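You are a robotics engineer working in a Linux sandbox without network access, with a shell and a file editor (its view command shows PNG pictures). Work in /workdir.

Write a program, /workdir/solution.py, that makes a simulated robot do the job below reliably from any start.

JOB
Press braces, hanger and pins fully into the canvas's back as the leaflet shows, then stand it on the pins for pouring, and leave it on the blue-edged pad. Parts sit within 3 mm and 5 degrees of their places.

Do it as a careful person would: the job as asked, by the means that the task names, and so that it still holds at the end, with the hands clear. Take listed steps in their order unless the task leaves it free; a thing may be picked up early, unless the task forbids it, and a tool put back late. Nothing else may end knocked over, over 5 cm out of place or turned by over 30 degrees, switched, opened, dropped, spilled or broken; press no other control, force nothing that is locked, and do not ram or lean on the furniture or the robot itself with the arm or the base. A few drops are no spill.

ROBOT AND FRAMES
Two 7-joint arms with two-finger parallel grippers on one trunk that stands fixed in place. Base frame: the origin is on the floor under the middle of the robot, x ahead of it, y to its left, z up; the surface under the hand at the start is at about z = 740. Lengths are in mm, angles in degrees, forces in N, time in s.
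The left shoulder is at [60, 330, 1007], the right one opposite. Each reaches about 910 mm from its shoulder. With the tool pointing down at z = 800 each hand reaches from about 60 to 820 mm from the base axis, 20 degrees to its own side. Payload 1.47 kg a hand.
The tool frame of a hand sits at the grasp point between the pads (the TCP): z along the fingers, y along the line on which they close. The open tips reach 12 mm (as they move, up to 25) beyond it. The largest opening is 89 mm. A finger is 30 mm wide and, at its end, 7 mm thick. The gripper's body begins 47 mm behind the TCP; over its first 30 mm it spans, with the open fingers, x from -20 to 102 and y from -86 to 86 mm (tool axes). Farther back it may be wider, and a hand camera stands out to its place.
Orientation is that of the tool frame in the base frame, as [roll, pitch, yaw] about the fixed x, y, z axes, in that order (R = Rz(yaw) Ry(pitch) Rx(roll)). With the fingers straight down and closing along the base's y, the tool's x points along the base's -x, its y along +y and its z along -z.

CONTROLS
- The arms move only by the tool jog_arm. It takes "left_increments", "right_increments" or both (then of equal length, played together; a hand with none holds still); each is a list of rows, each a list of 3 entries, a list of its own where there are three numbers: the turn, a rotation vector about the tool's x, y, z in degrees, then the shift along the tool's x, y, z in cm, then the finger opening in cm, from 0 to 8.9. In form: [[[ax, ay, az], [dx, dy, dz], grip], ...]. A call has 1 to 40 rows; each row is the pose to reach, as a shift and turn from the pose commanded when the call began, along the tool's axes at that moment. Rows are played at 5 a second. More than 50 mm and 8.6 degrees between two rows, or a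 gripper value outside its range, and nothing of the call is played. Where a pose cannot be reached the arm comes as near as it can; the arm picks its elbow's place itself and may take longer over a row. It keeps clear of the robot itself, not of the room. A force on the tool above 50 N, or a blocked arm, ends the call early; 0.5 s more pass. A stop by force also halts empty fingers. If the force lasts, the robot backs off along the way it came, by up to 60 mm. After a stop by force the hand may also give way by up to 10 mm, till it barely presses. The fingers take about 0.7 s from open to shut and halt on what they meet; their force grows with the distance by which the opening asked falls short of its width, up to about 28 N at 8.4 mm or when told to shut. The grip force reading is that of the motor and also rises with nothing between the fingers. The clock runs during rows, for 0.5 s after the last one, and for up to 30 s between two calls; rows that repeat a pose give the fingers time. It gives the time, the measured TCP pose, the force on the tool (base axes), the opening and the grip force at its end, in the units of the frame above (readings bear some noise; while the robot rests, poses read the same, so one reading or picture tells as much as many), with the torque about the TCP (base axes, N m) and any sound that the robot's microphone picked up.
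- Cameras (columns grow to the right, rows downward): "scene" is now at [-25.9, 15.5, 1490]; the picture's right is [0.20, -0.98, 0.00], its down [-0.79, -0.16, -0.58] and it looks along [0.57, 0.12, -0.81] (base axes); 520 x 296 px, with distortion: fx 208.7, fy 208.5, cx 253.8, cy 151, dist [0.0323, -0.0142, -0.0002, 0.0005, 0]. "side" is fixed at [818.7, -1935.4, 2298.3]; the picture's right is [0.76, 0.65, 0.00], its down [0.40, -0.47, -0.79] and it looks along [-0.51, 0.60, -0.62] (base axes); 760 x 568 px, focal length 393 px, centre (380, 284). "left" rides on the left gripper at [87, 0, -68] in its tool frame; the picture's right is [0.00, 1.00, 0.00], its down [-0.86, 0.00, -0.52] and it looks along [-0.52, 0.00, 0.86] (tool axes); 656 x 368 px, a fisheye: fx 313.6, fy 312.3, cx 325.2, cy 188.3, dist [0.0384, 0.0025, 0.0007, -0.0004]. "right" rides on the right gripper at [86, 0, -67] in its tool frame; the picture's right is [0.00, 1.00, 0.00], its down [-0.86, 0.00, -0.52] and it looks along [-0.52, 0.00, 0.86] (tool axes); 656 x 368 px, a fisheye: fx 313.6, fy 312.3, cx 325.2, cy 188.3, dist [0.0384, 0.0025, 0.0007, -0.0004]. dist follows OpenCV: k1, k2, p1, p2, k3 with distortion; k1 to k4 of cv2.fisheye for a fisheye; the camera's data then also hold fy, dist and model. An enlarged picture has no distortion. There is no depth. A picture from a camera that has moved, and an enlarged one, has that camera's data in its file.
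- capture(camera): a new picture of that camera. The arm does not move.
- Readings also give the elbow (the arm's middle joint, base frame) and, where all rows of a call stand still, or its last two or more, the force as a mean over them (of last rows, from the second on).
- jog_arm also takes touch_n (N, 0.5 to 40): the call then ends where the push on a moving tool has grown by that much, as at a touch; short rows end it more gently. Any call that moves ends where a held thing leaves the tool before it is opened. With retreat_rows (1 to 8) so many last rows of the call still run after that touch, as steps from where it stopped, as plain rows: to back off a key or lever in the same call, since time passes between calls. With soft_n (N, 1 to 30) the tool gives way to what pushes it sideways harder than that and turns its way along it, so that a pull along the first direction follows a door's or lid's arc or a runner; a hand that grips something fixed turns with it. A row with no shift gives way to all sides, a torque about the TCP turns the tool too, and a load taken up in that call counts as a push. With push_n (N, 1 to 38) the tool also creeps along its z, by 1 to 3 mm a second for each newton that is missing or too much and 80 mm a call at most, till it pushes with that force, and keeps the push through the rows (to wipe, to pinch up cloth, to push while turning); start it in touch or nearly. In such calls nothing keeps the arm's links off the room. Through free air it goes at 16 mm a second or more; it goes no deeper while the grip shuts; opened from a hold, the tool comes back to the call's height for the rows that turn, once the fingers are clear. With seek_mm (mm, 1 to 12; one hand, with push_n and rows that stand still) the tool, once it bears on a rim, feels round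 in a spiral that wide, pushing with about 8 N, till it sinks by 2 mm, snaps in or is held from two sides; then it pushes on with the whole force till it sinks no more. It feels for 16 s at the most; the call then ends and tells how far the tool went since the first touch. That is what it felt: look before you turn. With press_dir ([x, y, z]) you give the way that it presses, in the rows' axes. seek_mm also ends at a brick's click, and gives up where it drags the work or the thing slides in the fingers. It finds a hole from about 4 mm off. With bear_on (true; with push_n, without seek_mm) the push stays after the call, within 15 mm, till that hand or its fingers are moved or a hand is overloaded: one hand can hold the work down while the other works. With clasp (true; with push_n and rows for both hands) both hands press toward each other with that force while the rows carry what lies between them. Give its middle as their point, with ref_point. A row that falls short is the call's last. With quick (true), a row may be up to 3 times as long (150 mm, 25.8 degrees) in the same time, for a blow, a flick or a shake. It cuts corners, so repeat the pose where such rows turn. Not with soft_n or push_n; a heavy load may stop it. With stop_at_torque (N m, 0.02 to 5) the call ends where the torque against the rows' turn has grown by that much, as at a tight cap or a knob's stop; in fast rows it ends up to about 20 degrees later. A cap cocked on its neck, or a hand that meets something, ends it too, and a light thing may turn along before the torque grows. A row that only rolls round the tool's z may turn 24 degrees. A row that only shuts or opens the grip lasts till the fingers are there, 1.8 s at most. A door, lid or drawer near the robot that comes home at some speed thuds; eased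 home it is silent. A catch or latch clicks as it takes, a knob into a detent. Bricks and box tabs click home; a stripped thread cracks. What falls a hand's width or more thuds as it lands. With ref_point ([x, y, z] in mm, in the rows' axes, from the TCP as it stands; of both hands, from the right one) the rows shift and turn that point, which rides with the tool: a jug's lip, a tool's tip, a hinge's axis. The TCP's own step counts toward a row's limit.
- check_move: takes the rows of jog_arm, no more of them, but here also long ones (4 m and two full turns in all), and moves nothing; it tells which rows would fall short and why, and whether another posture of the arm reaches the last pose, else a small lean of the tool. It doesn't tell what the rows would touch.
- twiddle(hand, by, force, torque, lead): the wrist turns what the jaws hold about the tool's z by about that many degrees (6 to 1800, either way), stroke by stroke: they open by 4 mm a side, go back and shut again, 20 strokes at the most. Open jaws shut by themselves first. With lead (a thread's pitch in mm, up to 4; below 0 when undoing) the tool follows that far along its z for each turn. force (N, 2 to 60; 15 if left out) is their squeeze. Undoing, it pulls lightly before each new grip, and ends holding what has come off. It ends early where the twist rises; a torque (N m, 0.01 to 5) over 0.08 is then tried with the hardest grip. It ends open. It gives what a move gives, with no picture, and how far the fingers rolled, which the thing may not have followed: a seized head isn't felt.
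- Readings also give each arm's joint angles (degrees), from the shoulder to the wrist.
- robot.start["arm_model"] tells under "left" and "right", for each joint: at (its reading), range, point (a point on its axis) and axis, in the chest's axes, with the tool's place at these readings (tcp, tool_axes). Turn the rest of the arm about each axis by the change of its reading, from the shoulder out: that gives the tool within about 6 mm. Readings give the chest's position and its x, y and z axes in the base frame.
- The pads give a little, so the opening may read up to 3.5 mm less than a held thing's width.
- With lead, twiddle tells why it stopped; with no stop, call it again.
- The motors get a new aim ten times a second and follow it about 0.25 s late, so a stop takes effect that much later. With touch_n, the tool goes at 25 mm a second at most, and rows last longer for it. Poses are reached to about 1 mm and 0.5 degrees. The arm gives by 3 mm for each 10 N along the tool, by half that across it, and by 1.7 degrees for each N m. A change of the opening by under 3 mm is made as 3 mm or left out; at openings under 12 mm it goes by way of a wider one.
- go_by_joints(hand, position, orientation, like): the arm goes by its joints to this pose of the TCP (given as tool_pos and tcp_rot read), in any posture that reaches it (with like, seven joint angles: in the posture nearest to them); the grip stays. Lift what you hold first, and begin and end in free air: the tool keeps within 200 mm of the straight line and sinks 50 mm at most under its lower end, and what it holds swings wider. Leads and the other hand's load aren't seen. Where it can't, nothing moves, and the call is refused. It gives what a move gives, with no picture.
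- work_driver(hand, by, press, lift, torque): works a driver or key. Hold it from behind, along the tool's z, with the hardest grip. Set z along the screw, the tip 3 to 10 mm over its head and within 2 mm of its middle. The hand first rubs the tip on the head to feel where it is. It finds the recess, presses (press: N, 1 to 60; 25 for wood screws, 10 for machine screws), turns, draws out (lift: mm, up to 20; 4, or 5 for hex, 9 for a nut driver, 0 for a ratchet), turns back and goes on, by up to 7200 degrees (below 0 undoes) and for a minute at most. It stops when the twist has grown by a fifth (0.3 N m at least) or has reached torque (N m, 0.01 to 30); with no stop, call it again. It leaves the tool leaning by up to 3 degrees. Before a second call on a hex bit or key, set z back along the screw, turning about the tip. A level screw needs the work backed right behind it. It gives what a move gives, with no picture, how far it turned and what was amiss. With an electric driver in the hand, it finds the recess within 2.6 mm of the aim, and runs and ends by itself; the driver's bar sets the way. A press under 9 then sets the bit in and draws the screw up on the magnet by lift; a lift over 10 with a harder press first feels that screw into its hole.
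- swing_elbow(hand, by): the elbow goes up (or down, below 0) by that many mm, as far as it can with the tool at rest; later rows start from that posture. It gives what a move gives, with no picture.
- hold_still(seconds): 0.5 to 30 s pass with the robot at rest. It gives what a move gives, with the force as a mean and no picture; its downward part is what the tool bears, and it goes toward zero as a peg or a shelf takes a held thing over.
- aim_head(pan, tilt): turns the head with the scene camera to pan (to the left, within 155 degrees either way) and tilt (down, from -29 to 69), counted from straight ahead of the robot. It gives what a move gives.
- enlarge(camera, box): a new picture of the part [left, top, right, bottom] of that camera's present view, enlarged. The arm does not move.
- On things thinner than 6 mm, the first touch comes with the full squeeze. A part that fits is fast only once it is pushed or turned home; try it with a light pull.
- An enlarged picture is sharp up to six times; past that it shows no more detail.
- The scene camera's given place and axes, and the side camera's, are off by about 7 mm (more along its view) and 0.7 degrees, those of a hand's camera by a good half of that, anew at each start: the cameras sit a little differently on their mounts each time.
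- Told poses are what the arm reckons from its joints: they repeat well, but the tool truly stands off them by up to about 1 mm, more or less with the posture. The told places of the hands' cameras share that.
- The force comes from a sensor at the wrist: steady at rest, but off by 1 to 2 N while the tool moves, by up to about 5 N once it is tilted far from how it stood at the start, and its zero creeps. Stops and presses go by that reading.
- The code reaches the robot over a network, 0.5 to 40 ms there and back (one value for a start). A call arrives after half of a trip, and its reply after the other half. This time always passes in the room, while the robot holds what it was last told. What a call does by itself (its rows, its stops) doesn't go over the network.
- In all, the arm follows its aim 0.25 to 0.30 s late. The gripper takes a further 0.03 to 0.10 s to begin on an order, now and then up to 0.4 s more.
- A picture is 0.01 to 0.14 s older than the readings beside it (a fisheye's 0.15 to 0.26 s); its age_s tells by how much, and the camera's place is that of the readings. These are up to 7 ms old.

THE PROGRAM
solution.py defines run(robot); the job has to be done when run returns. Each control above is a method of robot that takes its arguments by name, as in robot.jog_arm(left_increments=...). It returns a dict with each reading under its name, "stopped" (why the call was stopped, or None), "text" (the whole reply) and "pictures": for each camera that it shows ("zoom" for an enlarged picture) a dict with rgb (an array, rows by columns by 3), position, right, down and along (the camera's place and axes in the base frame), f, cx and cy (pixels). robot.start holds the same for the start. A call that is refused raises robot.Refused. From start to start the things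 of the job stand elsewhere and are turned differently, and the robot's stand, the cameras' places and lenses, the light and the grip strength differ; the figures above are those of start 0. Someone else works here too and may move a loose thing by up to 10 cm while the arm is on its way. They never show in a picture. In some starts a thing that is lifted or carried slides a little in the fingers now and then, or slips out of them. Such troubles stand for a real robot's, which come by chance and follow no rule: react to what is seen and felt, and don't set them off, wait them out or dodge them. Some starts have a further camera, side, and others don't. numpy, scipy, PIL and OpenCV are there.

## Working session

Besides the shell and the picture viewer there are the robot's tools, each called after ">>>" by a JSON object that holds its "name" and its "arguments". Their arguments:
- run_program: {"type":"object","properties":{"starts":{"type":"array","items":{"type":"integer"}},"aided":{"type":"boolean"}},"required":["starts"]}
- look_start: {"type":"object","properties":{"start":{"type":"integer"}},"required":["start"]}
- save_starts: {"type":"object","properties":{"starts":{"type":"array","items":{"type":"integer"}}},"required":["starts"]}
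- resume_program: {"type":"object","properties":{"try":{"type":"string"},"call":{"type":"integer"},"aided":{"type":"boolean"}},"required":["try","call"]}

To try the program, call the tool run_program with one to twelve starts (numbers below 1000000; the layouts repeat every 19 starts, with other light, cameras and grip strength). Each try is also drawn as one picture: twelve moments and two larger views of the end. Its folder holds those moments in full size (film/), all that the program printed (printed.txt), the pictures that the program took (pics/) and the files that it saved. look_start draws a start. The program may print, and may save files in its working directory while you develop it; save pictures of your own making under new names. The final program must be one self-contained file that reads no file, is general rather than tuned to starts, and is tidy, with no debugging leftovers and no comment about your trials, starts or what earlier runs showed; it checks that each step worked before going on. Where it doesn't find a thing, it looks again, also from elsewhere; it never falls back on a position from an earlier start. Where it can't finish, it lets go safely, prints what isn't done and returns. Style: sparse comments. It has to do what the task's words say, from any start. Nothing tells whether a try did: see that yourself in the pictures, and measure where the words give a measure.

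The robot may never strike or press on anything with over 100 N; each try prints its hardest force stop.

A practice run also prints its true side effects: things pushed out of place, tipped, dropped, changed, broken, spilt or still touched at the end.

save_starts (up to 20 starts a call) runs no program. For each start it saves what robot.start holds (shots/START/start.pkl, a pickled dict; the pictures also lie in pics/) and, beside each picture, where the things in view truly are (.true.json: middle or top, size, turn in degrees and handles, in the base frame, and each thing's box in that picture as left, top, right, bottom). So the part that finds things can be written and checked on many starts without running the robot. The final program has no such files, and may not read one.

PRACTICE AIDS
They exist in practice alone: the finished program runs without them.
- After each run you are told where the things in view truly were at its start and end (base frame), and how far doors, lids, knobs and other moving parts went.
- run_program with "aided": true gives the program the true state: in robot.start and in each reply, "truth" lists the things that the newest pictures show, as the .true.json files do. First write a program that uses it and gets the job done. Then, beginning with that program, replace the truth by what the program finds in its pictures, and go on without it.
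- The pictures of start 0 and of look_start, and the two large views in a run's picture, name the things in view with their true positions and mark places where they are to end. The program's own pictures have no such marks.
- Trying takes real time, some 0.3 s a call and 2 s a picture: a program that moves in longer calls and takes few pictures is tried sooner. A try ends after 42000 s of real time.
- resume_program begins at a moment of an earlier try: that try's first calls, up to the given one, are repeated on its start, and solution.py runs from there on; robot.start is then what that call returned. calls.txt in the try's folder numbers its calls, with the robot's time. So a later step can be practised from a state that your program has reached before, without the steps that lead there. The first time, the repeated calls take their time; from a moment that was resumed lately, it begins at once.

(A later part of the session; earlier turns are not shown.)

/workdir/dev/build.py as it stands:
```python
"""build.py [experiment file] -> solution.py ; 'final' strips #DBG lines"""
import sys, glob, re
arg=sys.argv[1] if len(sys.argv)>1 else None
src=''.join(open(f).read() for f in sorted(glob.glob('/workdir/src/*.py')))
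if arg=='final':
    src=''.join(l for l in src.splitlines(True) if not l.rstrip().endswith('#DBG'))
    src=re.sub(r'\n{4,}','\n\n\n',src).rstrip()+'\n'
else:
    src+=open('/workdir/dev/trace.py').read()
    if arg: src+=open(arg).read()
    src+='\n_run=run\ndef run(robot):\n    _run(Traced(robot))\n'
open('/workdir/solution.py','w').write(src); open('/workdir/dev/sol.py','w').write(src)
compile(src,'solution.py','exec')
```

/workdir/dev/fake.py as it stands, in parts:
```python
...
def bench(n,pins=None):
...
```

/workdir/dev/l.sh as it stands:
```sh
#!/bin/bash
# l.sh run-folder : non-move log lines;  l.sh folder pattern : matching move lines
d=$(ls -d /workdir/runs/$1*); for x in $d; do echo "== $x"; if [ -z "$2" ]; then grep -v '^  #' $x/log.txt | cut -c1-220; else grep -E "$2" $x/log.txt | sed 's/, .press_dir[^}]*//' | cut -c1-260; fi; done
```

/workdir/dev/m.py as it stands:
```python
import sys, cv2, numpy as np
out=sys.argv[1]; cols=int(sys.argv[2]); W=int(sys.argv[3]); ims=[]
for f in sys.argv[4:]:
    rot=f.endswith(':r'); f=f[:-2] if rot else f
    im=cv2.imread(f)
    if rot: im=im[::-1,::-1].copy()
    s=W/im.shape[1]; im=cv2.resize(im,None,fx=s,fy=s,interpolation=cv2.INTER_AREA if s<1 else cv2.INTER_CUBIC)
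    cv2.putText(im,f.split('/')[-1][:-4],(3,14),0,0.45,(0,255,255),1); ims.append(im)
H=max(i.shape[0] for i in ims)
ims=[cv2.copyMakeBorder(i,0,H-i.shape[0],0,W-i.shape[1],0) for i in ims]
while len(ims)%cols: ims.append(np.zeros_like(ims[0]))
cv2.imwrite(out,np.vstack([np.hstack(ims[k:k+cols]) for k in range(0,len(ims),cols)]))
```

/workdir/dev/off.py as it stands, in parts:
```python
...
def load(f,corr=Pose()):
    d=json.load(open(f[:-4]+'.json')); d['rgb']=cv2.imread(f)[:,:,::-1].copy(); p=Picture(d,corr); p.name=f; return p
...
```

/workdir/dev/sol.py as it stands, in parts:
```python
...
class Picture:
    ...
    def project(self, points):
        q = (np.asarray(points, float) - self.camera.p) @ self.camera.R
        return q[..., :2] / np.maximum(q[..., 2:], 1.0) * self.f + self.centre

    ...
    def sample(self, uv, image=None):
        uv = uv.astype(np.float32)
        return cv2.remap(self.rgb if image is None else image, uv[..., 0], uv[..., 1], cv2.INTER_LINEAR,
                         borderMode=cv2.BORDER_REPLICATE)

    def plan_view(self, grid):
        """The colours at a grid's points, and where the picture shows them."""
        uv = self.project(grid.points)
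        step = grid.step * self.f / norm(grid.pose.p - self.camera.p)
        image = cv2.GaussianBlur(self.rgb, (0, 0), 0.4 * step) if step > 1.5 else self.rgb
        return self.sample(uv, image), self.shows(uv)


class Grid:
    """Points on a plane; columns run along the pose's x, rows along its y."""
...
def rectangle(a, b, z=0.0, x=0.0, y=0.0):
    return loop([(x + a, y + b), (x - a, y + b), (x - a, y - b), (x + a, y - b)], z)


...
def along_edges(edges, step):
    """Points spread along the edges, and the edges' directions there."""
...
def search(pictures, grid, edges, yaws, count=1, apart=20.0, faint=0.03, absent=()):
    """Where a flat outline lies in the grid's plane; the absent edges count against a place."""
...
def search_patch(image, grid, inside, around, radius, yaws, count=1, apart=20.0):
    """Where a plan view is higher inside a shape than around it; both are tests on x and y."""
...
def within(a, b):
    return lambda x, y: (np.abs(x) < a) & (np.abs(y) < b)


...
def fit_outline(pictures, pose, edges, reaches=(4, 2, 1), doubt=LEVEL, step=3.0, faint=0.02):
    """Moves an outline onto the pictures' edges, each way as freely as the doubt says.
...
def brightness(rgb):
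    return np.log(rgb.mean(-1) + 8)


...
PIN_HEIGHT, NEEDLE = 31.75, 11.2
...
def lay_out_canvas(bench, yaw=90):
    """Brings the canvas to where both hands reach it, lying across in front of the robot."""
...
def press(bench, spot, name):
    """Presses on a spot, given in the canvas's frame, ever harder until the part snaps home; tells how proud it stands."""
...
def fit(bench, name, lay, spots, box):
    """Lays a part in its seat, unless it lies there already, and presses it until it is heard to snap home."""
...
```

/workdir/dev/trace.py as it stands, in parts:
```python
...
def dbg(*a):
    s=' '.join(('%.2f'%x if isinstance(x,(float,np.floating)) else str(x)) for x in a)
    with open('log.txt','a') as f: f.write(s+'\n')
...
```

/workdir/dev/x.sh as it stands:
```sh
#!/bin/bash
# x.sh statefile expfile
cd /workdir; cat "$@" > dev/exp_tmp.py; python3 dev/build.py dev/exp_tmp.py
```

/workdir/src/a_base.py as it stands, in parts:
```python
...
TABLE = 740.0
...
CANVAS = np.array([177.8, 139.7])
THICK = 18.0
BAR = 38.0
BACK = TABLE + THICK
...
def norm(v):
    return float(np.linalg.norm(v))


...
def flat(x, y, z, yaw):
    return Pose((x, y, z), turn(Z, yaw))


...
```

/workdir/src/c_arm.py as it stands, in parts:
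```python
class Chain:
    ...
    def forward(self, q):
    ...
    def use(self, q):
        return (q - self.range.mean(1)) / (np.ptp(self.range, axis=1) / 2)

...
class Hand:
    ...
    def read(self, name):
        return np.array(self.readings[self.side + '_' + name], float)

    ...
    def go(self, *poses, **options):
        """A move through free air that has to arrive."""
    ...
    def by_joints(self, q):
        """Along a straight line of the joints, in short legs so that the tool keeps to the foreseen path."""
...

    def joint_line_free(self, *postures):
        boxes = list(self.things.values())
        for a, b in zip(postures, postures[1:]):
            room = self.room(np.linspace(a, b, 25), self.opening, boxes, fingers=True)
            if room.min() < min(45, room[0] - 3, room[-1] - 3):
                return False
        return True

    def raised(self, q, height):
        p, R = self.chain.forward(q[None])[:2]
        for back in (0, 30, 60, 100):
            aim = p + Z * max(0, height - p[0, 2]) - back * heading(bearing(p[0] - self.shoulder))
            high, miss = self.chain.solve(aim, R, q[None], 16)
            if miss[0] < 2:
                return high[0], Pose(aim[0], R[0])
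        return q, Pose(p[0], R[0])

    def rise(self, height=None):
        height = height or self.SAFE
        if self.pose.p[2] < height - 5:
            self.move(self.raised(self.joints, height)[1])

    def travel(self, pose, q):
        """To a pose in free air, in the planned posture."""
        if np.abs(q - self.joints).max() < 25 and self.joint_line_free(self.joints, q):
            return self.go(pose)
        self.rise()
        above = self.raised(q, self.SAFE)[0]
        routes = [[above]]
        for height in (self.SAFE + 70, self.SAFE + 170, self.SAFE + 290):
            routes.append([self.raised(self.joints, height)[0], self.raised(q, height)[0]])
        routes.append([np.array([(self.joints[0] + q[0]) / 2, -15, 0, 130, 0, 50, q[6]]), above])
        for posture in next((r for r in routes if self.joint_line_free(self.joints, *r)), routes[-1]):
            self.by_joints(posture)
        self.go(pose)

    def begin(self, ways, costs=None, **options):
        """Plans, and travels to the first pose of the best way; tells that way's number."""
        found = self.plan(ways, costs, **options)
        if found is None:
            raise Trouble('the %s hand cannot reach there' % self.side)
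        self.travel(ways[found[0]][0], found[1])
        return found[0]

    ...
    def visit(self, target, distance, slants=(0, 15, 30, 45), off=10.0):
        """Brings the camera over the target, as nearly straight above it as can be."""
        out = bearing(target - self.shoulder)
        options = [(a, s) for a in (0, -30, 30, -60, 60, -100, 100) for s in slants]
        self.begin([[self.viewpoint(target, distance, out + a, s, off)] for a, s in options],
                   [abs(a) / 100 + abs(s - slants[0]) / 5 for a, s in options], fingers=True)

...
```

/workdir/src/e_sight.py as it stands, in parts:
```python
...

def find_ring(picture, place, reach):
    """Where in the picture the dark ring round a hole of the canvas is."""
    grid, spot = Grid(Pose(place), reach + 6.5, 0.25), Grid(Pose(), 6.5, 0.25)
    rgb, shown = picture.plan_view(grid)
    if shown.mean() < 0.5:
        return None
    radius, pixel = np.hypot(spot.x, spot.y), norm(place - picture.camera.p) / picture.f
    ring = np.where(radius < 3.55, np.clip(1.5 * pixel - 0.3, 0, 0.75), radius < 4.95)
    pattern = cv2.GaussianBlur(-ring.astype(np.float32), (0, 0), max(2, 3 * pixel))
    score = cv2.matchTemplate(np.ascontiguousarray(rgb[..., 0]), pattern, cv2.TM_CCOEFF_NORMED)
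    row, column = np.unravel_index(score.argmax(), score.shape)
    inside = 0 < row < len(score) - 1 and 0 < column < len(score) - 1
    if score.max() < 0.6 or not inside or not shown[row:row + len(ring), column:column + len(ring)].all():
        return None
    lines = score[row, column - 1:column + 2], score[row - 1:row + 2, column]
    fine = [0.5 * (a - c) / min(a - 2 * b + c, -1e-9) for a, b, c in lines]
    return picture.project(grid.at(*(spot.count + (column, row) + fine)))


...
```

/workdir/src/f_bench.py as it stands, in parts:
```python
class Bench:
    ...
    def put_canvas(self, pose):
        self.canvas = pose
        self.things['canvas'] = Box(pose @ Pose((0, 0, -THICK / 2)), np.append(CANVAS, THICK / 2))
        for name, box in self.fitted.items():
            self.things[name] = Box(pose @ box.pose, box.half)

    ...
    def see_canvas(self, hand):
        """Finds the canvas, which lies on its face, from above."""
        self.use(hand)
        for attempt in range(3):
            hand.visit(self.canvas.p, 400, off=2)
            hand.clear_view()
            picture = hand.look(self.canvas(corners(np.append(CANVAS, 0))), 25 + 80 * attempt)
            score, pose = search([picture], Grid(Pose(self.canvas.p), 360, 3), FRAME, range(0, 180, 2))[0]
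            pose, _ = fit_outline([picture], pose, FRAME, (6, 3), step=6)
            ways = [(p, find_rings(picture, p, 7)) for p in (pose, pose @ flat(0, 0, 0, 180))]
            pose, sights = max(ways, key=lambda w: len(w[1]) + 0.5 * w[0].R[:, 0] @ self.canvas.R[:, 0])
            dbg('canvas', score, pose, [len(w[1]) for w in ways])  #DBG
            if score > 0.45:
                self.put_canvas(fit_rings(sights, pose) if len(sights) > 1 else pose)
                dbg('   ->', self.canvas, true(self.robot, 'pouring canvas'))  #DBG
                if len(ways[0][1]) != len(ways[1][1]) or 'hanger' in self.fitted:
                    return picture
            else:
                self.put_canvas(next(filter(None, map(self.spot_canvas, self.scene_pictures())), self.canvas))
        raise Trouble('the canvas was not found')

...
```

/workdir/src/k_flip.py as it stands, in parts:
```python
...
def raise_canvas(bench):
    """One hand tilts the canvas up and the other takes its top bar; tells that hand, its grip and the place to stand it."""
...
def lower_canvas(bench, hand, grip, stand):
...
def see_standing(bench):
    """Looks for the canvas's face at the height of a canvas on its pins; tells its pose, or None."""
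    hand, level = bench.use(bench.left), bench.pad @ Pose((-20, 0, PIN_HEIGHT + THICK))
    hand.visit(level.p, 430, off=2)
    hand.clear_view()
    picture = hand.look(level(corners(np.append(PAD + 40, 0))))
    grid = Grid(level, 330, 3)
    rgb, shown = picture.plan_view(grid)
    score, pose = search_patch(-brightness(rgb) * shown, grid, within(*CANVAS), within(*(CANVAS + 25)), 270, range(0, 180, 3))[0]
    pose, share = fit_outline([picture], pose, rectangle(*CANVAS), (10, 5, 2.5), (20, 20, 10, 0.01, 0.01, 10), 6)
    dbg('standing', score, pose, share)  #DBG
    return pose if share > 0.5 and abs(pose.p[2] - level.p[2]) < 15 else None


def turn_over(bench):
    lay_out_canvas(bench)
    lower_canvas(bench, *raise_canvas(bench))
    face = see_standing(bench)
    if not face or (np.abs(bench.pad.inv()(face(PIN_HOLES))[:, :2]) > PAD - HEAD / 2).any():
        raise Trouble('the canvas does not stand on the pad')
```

View /workdir/runs/026_start10/film.png

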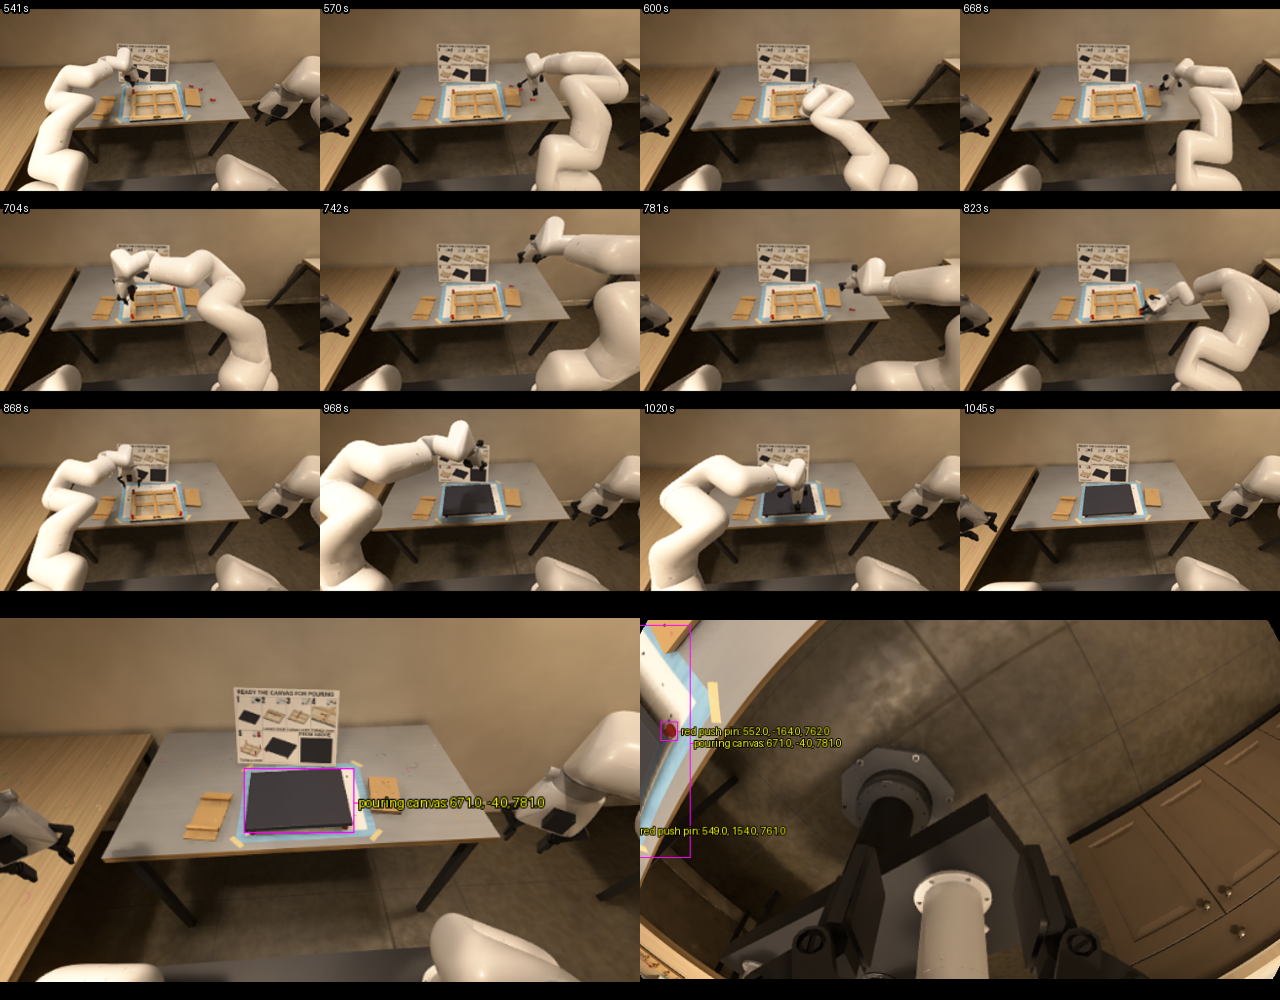

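```bash
cd /workdir && cat > dev/ed.py <<'E'
def sub(f,a,b):
    f='/workdir/src/'+f; s=open(f).read(); assert a in s,(f,a); open(f,'w').write(s.replace(a,b))
def cut(f,a,b,new):
    f='/workdir/src/'+f; s=open(f).read(); i=s.index(a); j=s.index(b,i) if b else len(s); open(f,'w').write(s[:i]+new+s[j:])
E
cd dev && python3 - <<'E'
from ed import *
cut('c_arm.py',"    def joint_line_free","    def raised",'''    def crowding(self, *postures):
        """By how much a route through the postures comes nearer to things than it should."""
        q = np.vstack([np.linspace(a, b, 20) for a, b in zip(postures, postures[1:])])
        room = self.room(q, self.opening, list(self.things.values()), fingers=True)
        gone = np.append(0, np.linalg.norm(np.diff(self.chain.forward(q)[0], axis=0), axis=1).cumsum())
        wanted = np.minimum(45, np.minimum(room[0] + 0.15 * gone, room[-1] + 0.15 * (gone[-1] - gone)) - 3)
        return max(0, (wanted - room).max())

''')
cut('c_arm.py',"    def travel","    def begin",'''    def routes(self, q):
        """Postures to pass on the way to another, the plainest routes first."""
        start, above = self.joints, self.raised(q, self.SAFE)[0]
        yield [above]
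        for height in (70, 170, 290):
            yield [self.raised(start, self.SAFE + height)[0], self.raised(q, self.SAFE + height)[0]]
        chance = np.random.default_rng(0)
        for spread in np.linspace(10, 45, 150):
            via = start + chance.uniform(0, 0.7) * (above - start) + chance.normal(0, spread, 7)
            yield [np.clip(via, self.chain.range[:, 0] + 15, self.chain.range[:, 1] - 15), above]

    def travel(self, pose, q):
        """To a pose in free air, in the planned posture."""
        if np.abs(q - self.joints).max() < 25 and not self.crowding(self.joints, q):
            return self.go(pose)
        self.rise()
        least, best = np.inf, None
        for route in self.routes(q):
            crowding = self.crowding(self.joints, *route, q)
            if crowding < least:
                least, best = crowding, route
            if not crowding:
                break
        if least: dbg('crowded route', least)  #DBG
        for posture in best:
            self.by_joints(posture)
        self.go(pose)

''')
sub('k_flip.py',"""    score, pose = search_patch(-brightness(rgb) * shown, grid,""","""    dark = np.clip(np.median(brightness(rgb)[shown]) - brightness(rgb), 0, 1) * shown
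    score, pose = search_patch(dark, grid,""")
sub('k_flip.py',"""    lay_out_canvas(bench)
    lower_canvas(bench, *raise_canvas(bench))
    face = see_standing(bench)
""","""    face = see_standing(bench) if bench.canvas.R[2, 2] < 0.9 else None
    if not face:
        lay_out_canvas(bench)
        lower_canvas(bench, *raise_canvas(bench))
        face = see_standing(bench)
""")
sub('f_bench.py',"""        self.use(hand)
        for attempt in range(3):
            hand.visit(self.canvas.p, 400, off=2)""","""        self.use(hand)
        if self.canvas.R[2, 2] < 0.9:
            self.put_canvas(flat(*self.canvas.p[:2], BACK, self.canvas.yaw))
        for attempt in range(3):
            hand.visit(self.canvas.p, 400, off=2)""")
sub('f_bench.py',"""            if score > 0.45:
""","""            bars = picture.sample(picture.project(pose(along_edges(rectangle(*(CANVAS - BAR / 2)), 20)[0]))[None])
            if score > 0.45 and np.median(bars) > 0.45 * np.median(picture.rgb):
""")
E
cd ..; python3 dev/build.py; cat > dev/t17.py <<'E'
from off import *
for f in sorted(glob.glob('/workdir/runs/026_start10/pics/*zoom.png'))[-14:]:
    p=load(f); 
    if p.camera.p[2]<1150: continue
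    level=flat(685,-30,TABLE+PIN_HEIGHT+THICK,0); grid = Grid(level, 330, 3)
    rgb, shown = p.plan_view(grid)
    dark = np.clip(np.median(brightness(rgb)[shown]) - brightness(rgb), 0, 1) * shown
    score, pose = search_patch(dark, grid, within(*CANVAS), within(*(CANVAS + 25)), 270, range(0, 180, 3))[0]
    pose, share = fit_outline([p], pose, rectangle(*CANVAS), (10, 5, 2.5), (20, 20, 10, 0.01, 0.01, 10), 6)
    bars = p.sample(p.project(pose(along_edges(rectangle(*(CANVAS - BAR / 2)), 20)[0]))[None])
    print(f[-12:],score,pose,share,np.median(bars)/np.median(p.rgb))
E
cd dev; python3 t17.py
```

```text
704_zoom.png 0.477143794298172 <[478.8 -45.5 789.8] [-0.  -0.  57.2]> 0.2840901624358329 0.54132813
750_zoom.png 0.3139558434486389 <[456.6 -14.8 788.8] [ 0. -0. 99.]> 0.19943301205543676 0.5936008
756_zoom.png 0.3414958119392395 <[497.8 -16.5 789.8] [ 0.   0.  69.2]> 0.2491064558619864 0.6758536
770_zoom.png 0.30642223358154297 <[504.3 -81.3 790.1] [ 0.   0.  60.2]> 0.23231269981351937 0.5935737
784_zoom.png 0.30829429626464844 <[505.4 -83.9 789. ] [-0.  -0.  59.9]> 0.2631140808324434 0.57977974
797_zoom.png 0.3051145076751709 <[504.3 -86.2 789.6] [-0.  0. 60.]> 0.26429319441669413 0.6103896
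811_zoom.png 0.30758947134017944 <[506.8 -82.9 789. ] [-0.  -0.  59.6]> 0.21754924614749074 0.57516044
```

```bash
cd /workdir && python3 dev/m.py dev/a.png 3 520 runs/026_start10/pics/{750,756,704}_zoom.png
```

```text
(no output)
```

View /workdir/dev/a.png

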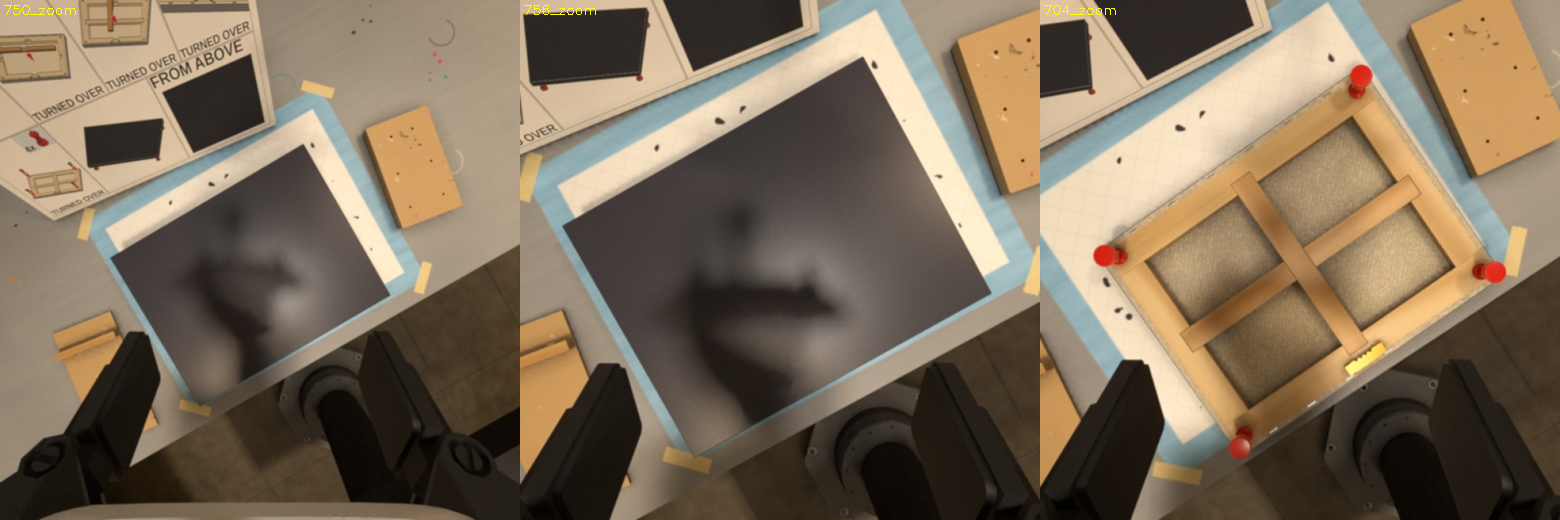

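```bash
cd /workdir/dev && python3 - <<'E'
from ed import *
cut('k_flip.py',"    grid = Grid(level, 330, 3)","def turn_over",'''    found = search([picture], Grid(level, 330, 3), rectangle(*CANVAS), range(0, 180, 2), 3)
    fits = [fit_outline([picture], pose, rectangle(*CANVAS), (8, 4, 2), (20, 20, 10, 0.01, 0.01, 10), 6) for _, pose in found]
    pose, share = max(fits, key=lambda fit: fit[1])
    dbg('standing', pose, share)  #DBG
    return pose if share > 0.6 and abs(pose.p[2] - level.p[2]) < 12 and not back_up(picture, pose) else None


''')
sub('f_bench.py',"""            bars = picture.sample(picture.project(pose(along_edges(rectangle(*(CANVAS - BAR / 2)), 20)[0]))[None])
            if score > 0.45 and np.median(bars) > 0.45 * np.median(picture.rgb):
""","""            if score > 0.45 and back_up(picture, pose):
""")
sub('e_sight.py',"def find_ring(",'''def back_up(picture, canvas):
    """Whether the canvas shows its wooden bars."""
    rgb = picture.sample(picture.project(canvas(along_edges(rectangle(*(CANVAS - BAR / 2)), 20)[0]))[None])[0] + 8
    dbg('back up', np.median(rgb[:, 0] / rgb[:, 2]))  #DBG
    return np.median(rgb[:, 0] / rgb[:, 2]) > 1.4


def find_ring(''')
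E
cd ..; python3 dev/build.py; cat > dev/t17.py <<'E'
from off import *
for f in sorted(glob.glob('/workdir/runs/026_start10/pics/*zoom.png'))[-14:]:
    p=picture=load(f); 
    if p.camera.p[2]<1150: continue
    level=flat(685,-30,TABLE+PIN_HEIGHT+THICK,0)
    found = search([picture], Grid(level, 330, 3), rectangle(*CANVAS), range(0, 180, 2), 3)
    fits = [fit_outline([picture], pose, rectangle(*CANVAS), (8, 4, 2), (20, 20, 10, 0.01, 0.01, 10), 6) for _, pose in found]
    pose, share = max(fits, key=lambda fit: fit[1])
    print(f[-12:],pose,share,back_up(p,pose))
E
cd dev; python3 t17.py
```

```text
back up 1.2780156
704_zoom.png <[688.2 -27.4 799.9] [-0.   0.  89.9]> 0.6810133542487521 False
back up 1.1816733
750_zoom.png <[663.8   1.6 783.6] [ 0.  -0.  90.6]> 0.875693056051624 False
back up 1.1774198
756_zoom.png <[664.2   1.6 783.5] [ 0.  -0.  90.6]> 0.8917734808287702 False
back up 1.1671425
770_zoom.png <[664.3   2.2 784. ] [ 0.  -0.  90.6]> 0.8603133845789624 False
back up 1.1670144
784_zoom.png <[664.4   2.  784.2] [ 0.  -0.  90.6]> 0.8576099350163537 False
back up 1.1677432
797_zoom.png <[664.3   2.  784.1] [ 0.  -0.  90.6]> 0.8602431956446149 False
back up 1.162768
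811_zoom.png <[664.4   2.2 784.3] [ 0.  -0.  90.6]> 0.8613175885054452 False
```

```bash
cd /workdir/dev && python3 - <<'E'
from ed import *
sub('k_flip.py',"""    return pose if share > 0.6 and abs(pose.p[2] - level.p[2]) < 12 and not back_up(picture, pose) else None
""","""    dark = np.median(picture.plan_view(Grid(pose, CANVAS, 10))[0]) < 0.6 * np.percentile(picture.rgb, 95)
    return pose if share > 0.6 and abs(pose.p[2] - level.p[2]) < 12 and dark and not back_up(picture, pose) else None
""")
E
cd ..; python3 dev/build.py
```

```text
(no output)
```

>>> {"name": "run_program", "arguments": {"starts": [0,1,2,3], "aided": true}}

```text
start 0: the program ran to its end; ended at 1541 s after 1140 calls; force stops 0; side effects: none; picture: runs/027_start0/film.png
truly, at the start (base frame, mm): blue-edged pad top [555.0, 170.0, 740.0], turned -90.0 degrees; pouring canvas middle [537.0, 176.0, 749.0], turned 12.0 degrees; long brace middle [556.0, 511.0, 765.0], turned 17.0 degrees; short brace middle [572.0, 457.0, 765.0], turned -73.0 degrees; sawtooth hanger middle [658.0, -286.0, 746.0], turned 73.0 degrees; red push pin middle [465.0, -203.0, 750.0], turned -89.0 degrees; red push pin middle [653.0, -155.0, 750.0], turned -53.0 degrees; red push pin middle [625.0, -220.0, 750.0], turned -75.0 degrees; red push pin middle [493.0, -286.0, 750.0], turned -97.0 degrees; pin block middle [548.0, -138.0, 750.0], turned -97.0 degrees; brace rest middle [564.0, 484.0, 750.0], turned -73.0 degrees; leaflet middle [884.0, 271.0, 873.0], turned -85.0 degrees
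truly, at the end (base frame, mm): blue-edged pad top [555.0, 170.0, 740.0], turned -90.0 degrees; pouring canvas middle [621.0, 150.0, 749.0], turned 90.0 degrees; long brace middle [621.0, 150.0, 753.0], turned -90.0 degrees; short brace middle [621.0, 150.0, 753.0], turned -90.0 degrees; sawtooth hanger middle [495.0, 150.0, 758.0], turned 90.0 degrees; red push pin middle [741.0, 310.0, 769.0], turned -86.0 degrees; red push pin middle [502.0, -9.0, 769.0], turned -75.0 degrees; red push pin middle [500.0, 309.0, 769.0], turned -120.0 degrees; red push pin middle [743.0, -8.0, 769.0], turned 180.0 degrees; brace rest middle [564.0, 484.0, 750.0], turned -73.0 degrees
While standing the canvas on its pins: the right hand did not get to its place (out of reach).
While standing the canvas on its pins: the right hand did not get to its place (out of reach).
While standing the canvas on its pins: the right hand did not get to its place (out of reach).
While standing the canvas on its pins: the right hand did not get to its place (out of reach).
While standing the canvas on its pins: the right hand did not get to its place (out of reach).
While standing the canvas on its pins: the right hand did not get to its place (out of reach).
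Not done: standing the canvas on its pins.

start 1: the program ran to its end; ended at 283 s after 245 calls; force stops 0; side effects: none; picture: runs/027_start1/film.png
truly, at the start (base frame, mm): blue-edged pad top [505.0, 120.0, 740.0], turned -90.0 degrees; pouring canvas middle [490.0, 149.0, 749.0], turned 69.0 degrees; long brace middle [554.0, 501.0, 765.0], turned -19.0 degrees; short brace middle [536.0, 448.0, 765.0], turned -109.0 degrees; sawtooth hanger middle [444.0, -145.0, 746.0], turned -94.0 degrees; red push pin middle [328.0, -235.0, 750.0], turned -178.0 degrees; red push pin middle [375.0, -187.0, 750.0], turned -22.0 degrees; red push pin middle [712.0, -161.0, 750.0], turned -145.0 degrees; red push pin middle [511.0, -283.0, 750.0], turned -94.0 degrees; pin block middle [606.0, -149.0, 750.0], turned -97.0 degrees; brace rest middle [545.0, 475.0, 750.0], turned -109.0 degrees; leaflet middle [821.0, 145.0, 873.0], turned -90.0 degrees
truly, at the end (base frame, mm): blue-edged pad top [505.0, 120.0, 740.0], turned -90.0 degrees; pouring canvas middle [490.0, 149.0, 749.0], turned 69.0 degrees; long brace middle [554.0, 501.0, 765.0], turned -19.0 degrees; short brace middle [536.0, 448.0, 765.0], turned -109.0 degrees; sawtooth hanger middle [444.0, -145.0, 746.0], turned -94.0 degrees; red push pin middle [328.0, -235.0, 750.0], turned -178.0 degrees; red push pin middle [375.0, -187.0, 750.0], turned -22.0 degrees; red push pin middle [712.0, -161.0, 750.0], turned -145.0 degrees; red push pin middle [511.0, -283.0, 750.0], turned -94.0 degrees; brace rest middle [545.0, 475.0, 750.0], turned -109.0 degrees
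While finding the parts: the left hand cannot reach there.
While finding the parts: the left hand cannot reach there.
While finding the parts: the left hand cannot reach there.
While finding the parts: the left hand cannot reach there.
While finding the parts: the left hand cannot reach there.
While finding the parts: the left hand cannot reach there.
Not done: finding the parts, laying out the canvas, fitting the long brace, fitting the short brace, fitting the hanger, fitting the first pin, fitting the second pin, fitting the third pin, fitting the fourth pin, standing the canvas on its pins.

start 2: the program ran to its end; ended at 1541 s after 1190 calls; force stops 0; side effects: none; picture: runs/027_start2/film.png
truly, at the start (base frame, mm): blue-edged pad top [505.0, 20.0, 740.0], turned -90.0 degrees; pouring canvas middle [497.0, 17.0, 749.0], turned -6.0 degrees; long brace middle [413.0, 376.0, 765.0], turned 1.0 degrees; short brace middle [414.0, 320.0, 765.0], turned -89.0 degrees; sawtooth hanger middle [634.0, -292.0, 746.0], turned -119.0 degrees; red push pin middle [591.0, -378.0, 750.0], turned -71.0 degrees; red push pin middle [337.0, -270.0, 750.0], turned -157.0 degrees; red push pin middle [535.0, -386.0, 750.0], turned -62.0 degrees; red push pin middle [441.0, -428.0, 750.0], turned -139.0 degrees; brace rest middle [414.0, 348.0, 750.0], turned -89.0 degrees; pin block middle [480.0, -295.0, 750.0], turned -90.0 degrees; leaflet middle [832.0, 23.0, 873.0], turned -88.0 degrees
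truly, at the end (base frame, mm): blue-edged pad top [505.0, 20.0, 740.0], turned -90.0 degrees; pouring canvas middle [469.0, 75.0, 749.0], turned 91.0 degrees; long brace middle [469.0, 75.0, 753.0], turned -89.0 degrees; short brace middle [469.0, 75.0, 753.0], turned -89.0 degrees; sawtooth hanger middle [343.0, 74.0, 758.0], turned 91.0 degrees; red push pin middle [350.0, -85.0, 768.0], turned -14.0 degrees; red push pin middle [347.0, 233.0, 769.0], turned -136.0 degrees; red push pin middle [494.0, 143.0, 757.0], turned -72.0 degrees; red push pin middle [591.0, -83.0, 768.0], turned -74.0 degrees; brace rest middle [414.0, 348.0, 750.0], turned -89.0 degrees; pin block middle [480.0, -295.0, 750.0], turned -90.0 degrees
While finding the parts: the hanger was not found.
While fitting the fourth pin: the pin 3 did not snap home.
While fitting the fourth pin: the pin is not where it was.
While fitting the fourth pin: the pin is not where it was.
While fitting the fourth pin: the left hand did not get to its place (out of reach).
While fitting the fourth pin: the pin is not where it was.
While fitting the fourth pin: the pin was missed.
Not done: fitting the fourth pin, standing the canvas on its pins.

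start 3: the program ran to its end; ended at 900 s after 682 calls; force stops 0; side effects: none; picture: runs/027_start3/film.png
truly, at the start (base frame, mm): blue-edged pad top [655.0, -30.0, 740.0], turned -90.0 degrees; pouring canvas middle [664.0, -20.0, 749.0], turned -45.0 degrees; long brace middle [694.0, 327.0, 765.0], turned -2.0 degrees; short brace middle [691.0, 271.0, 765.0], turned -92.0 degrees; sawtooth hanger middle [534.0, -286.0, 746.0], turned 54.0 degrees; red push pin middle [676.0, -459.0, 750.0], turned -143.0 degrees; red push pin middle [758.0, -295.0, 750.0], turned -60.0 degrees; red push pin middle [498.0, -340.0, 750.0], turned -139.0 degrees; red push pin middle [525.0, -455.0, 750.0], turned -153.0 degrees; pin block middle [630.0, -345.0, 750.0], turned -90.0 degrees
truly, at the end (base frame, mm): blue-edged pad top [655.0, -30.0, 740.0], turned -90.0 degrees; pouring canvas middle [642.0, -3.0, 781.0], turned 90.0 degrees; long brace middle [643.0, -3.0, 777.0], turned -90.0 degrees; short brace middle [643.0, -3.0, 777.0], turned -90.0 degrees; sawtooth hanger middle [769.0, -3.0, 772.0], turned 90.0 degrees; red push pin middle [762.0, 156.0, 762.0], turned -5.0 degrees; red push pin middle [521.0, 155.0, 761.0], turned -15.0 degrees; red push pin middle [764.0, -162.0, 761.0], turned -75.0 degrees; red push pin middle [523.0, -163.0, 762.0], turned -32.0 degrees; pin block middle [630.0, -345.0, 750.0], turned -90.0 degrees
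While fitting the second pin: the canvas is not where it was.
The canvas stands on its pins on the pad.
```

```bash
cd /workdir; dev/l.sh 027 'TROUBLE|STATE|crowded|REFUSED|heard.*(thud|crack)'
```

```text
== /workdir/runs/027_start0
   REFUSED go_by_joints it found no way there; nothing moved
STATE 116 1 clock 145.10
STATE 142 2 clock 183.70
STATE 188 3 clock 246.70
STATE 236 4 clock 317.70
STATE 320 5 clock 419.90
STATE 389 6 clock 504.40
STATE 493 7 clock 638.70
   REFUSED go_by_joints it found no way there; nothing moved
   REFUSED go_by_joints it found no way there; nothing moved
STATE 597 8 clock 771.30
STATE 741 9 clock 963.80
   REFUSED go_by_joints it found no way there; nothing moved
TROUBLE standing the canvas on its pins the right hand did not get to its place (out of reach) call 800
  #802 1060s jog l [499.1, 151.0, 1068.6] [175.0, -0.2, -90.3] F [0.7, -1.0, 0.3] g 30.80 q [10, 3, 12, 96, 1, 86, -69]   heard: thud
   REFUSED go_by_joints it found no way there; nothing moved
TROUBLE standing the canvas on its pins the right hand did not get to its place (out of reach) call 862
  #864 1152s jog l [498.5, 150.6, 1068.0] [174.8, 0.1, -90.1] F [0.4, -1.4, 0.3] g 30.80 q [9, 3, 13, 96, 1, 86, -68]   heard: thud
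   REFUSED go_by_joints it found no way there; nothing moved
TROUBLE standing the canvas on its pins the right hand did not get to its place (out of reach) call 928
  #930 1246s jog l [496.9, 151.6, 1067.8] [175.1, -0.2, -89.9] F [1.0, -1.1, 0.2] g 31.20 q [9, 2, 12, 97, 2, 85, -68]   heard: thud
   REFUSED go_by_joints it found no way there; nothing moved
TROUBLE standing the canvas on its pins the right hand did not get to its place (out of reach) call 993
  #995 1341s jog l [499.3, 151.5, 1068.5] [175.0, 0.0, -90.0] F [0.9, -1.2, 0.4] g 31.60 q [9, 3, 13, 96, 1, 86, -68]   heard: thud
   REFUSED go_by_joints it found no way there; nothing moved
TROUBLE standing the canvas on its pins the right hand did not get to its place (out of reach) call 1058
  #1060 1436s jog l [498.9, 150.2, 1068.9] [174.8, -0.2, -90.1] F [1.2, -1.3, 0.1] g 30.40 q [9, 3, 13, 96, 1, 86, -69]   heard: thud
   REFUSED go_by_joints it found no way there; nothing moved
TROUBLE standing the canvas on its pins the right hand did not get to its place (out of reach) call 1120
  #1122 1527s jog l [493.1, 149.0, 1068.7] [175.1, -0.2, -89.6] F [1.3, -1.5, 0.2] g 31.20 q [16, 2, 6, 97, 2, 85, -68]   heard: thud
== /workdir/runs/027_start1
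TROUBLE finding the parts the left hand cannot reach there call 41
TROUBLE finding the parts the left hand cannot reach there call 82
TROUBLE finding the parts the left hand cannot reach there call 121
TROUBLE finding the parts the left hand cannot reach there call 161
TROUBLE finding the parts the left hand cannot reach there call 201
TROUBLE finding the parts the left hand cannot reach there call 240
== /workdir/runs/027_start2
TROUBLE finding the parts the hanger was not found call 183
STATE 296 1 clock 388.30
STATE 319 2 clock 424.30
STATE 371 3 clock 498.20
STATE 418 4 clock 567.80
STATE 499 5 clock 673.10
STATE 568 6 clock 768.40
STATE 634 7 clock 852.80
STATE 701 8 clock 945.00
TROUBLE fitting the fourth pin the pin 3 did not snap home call 760
TROUBLE fitting the fourth pin the pin is not where it was call 825
TROUBLE fitting the fourth pin the pin is not where it was call 966
TROUBLE fitting the fourth pin the left hand did not get to its place (out of reach) call 990
TROUBLE fitting the fourth pin the pin is not where it was call 1037
TROUBLE fitting the fourth pin the pin was missed call 1183
== /workdir/runs/027_start3
STATE 116 1 clock 137.40
STATE 138 2 clock 173.40
STATE 184 3 clock 238.10
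STATE 233 4 clock 304.50
STATE 319 5 clock 418.60
STATE 390 6 clock 510.40
TROUBLE fitting the second pin the canvas is not where it was call 449
STATE 472 7 clock 616.90
STATE 539 8 clock 696.80
STATE 607 9 clock 780.90
crowded route 33.33
STATE 679 10 clock 895.60
```

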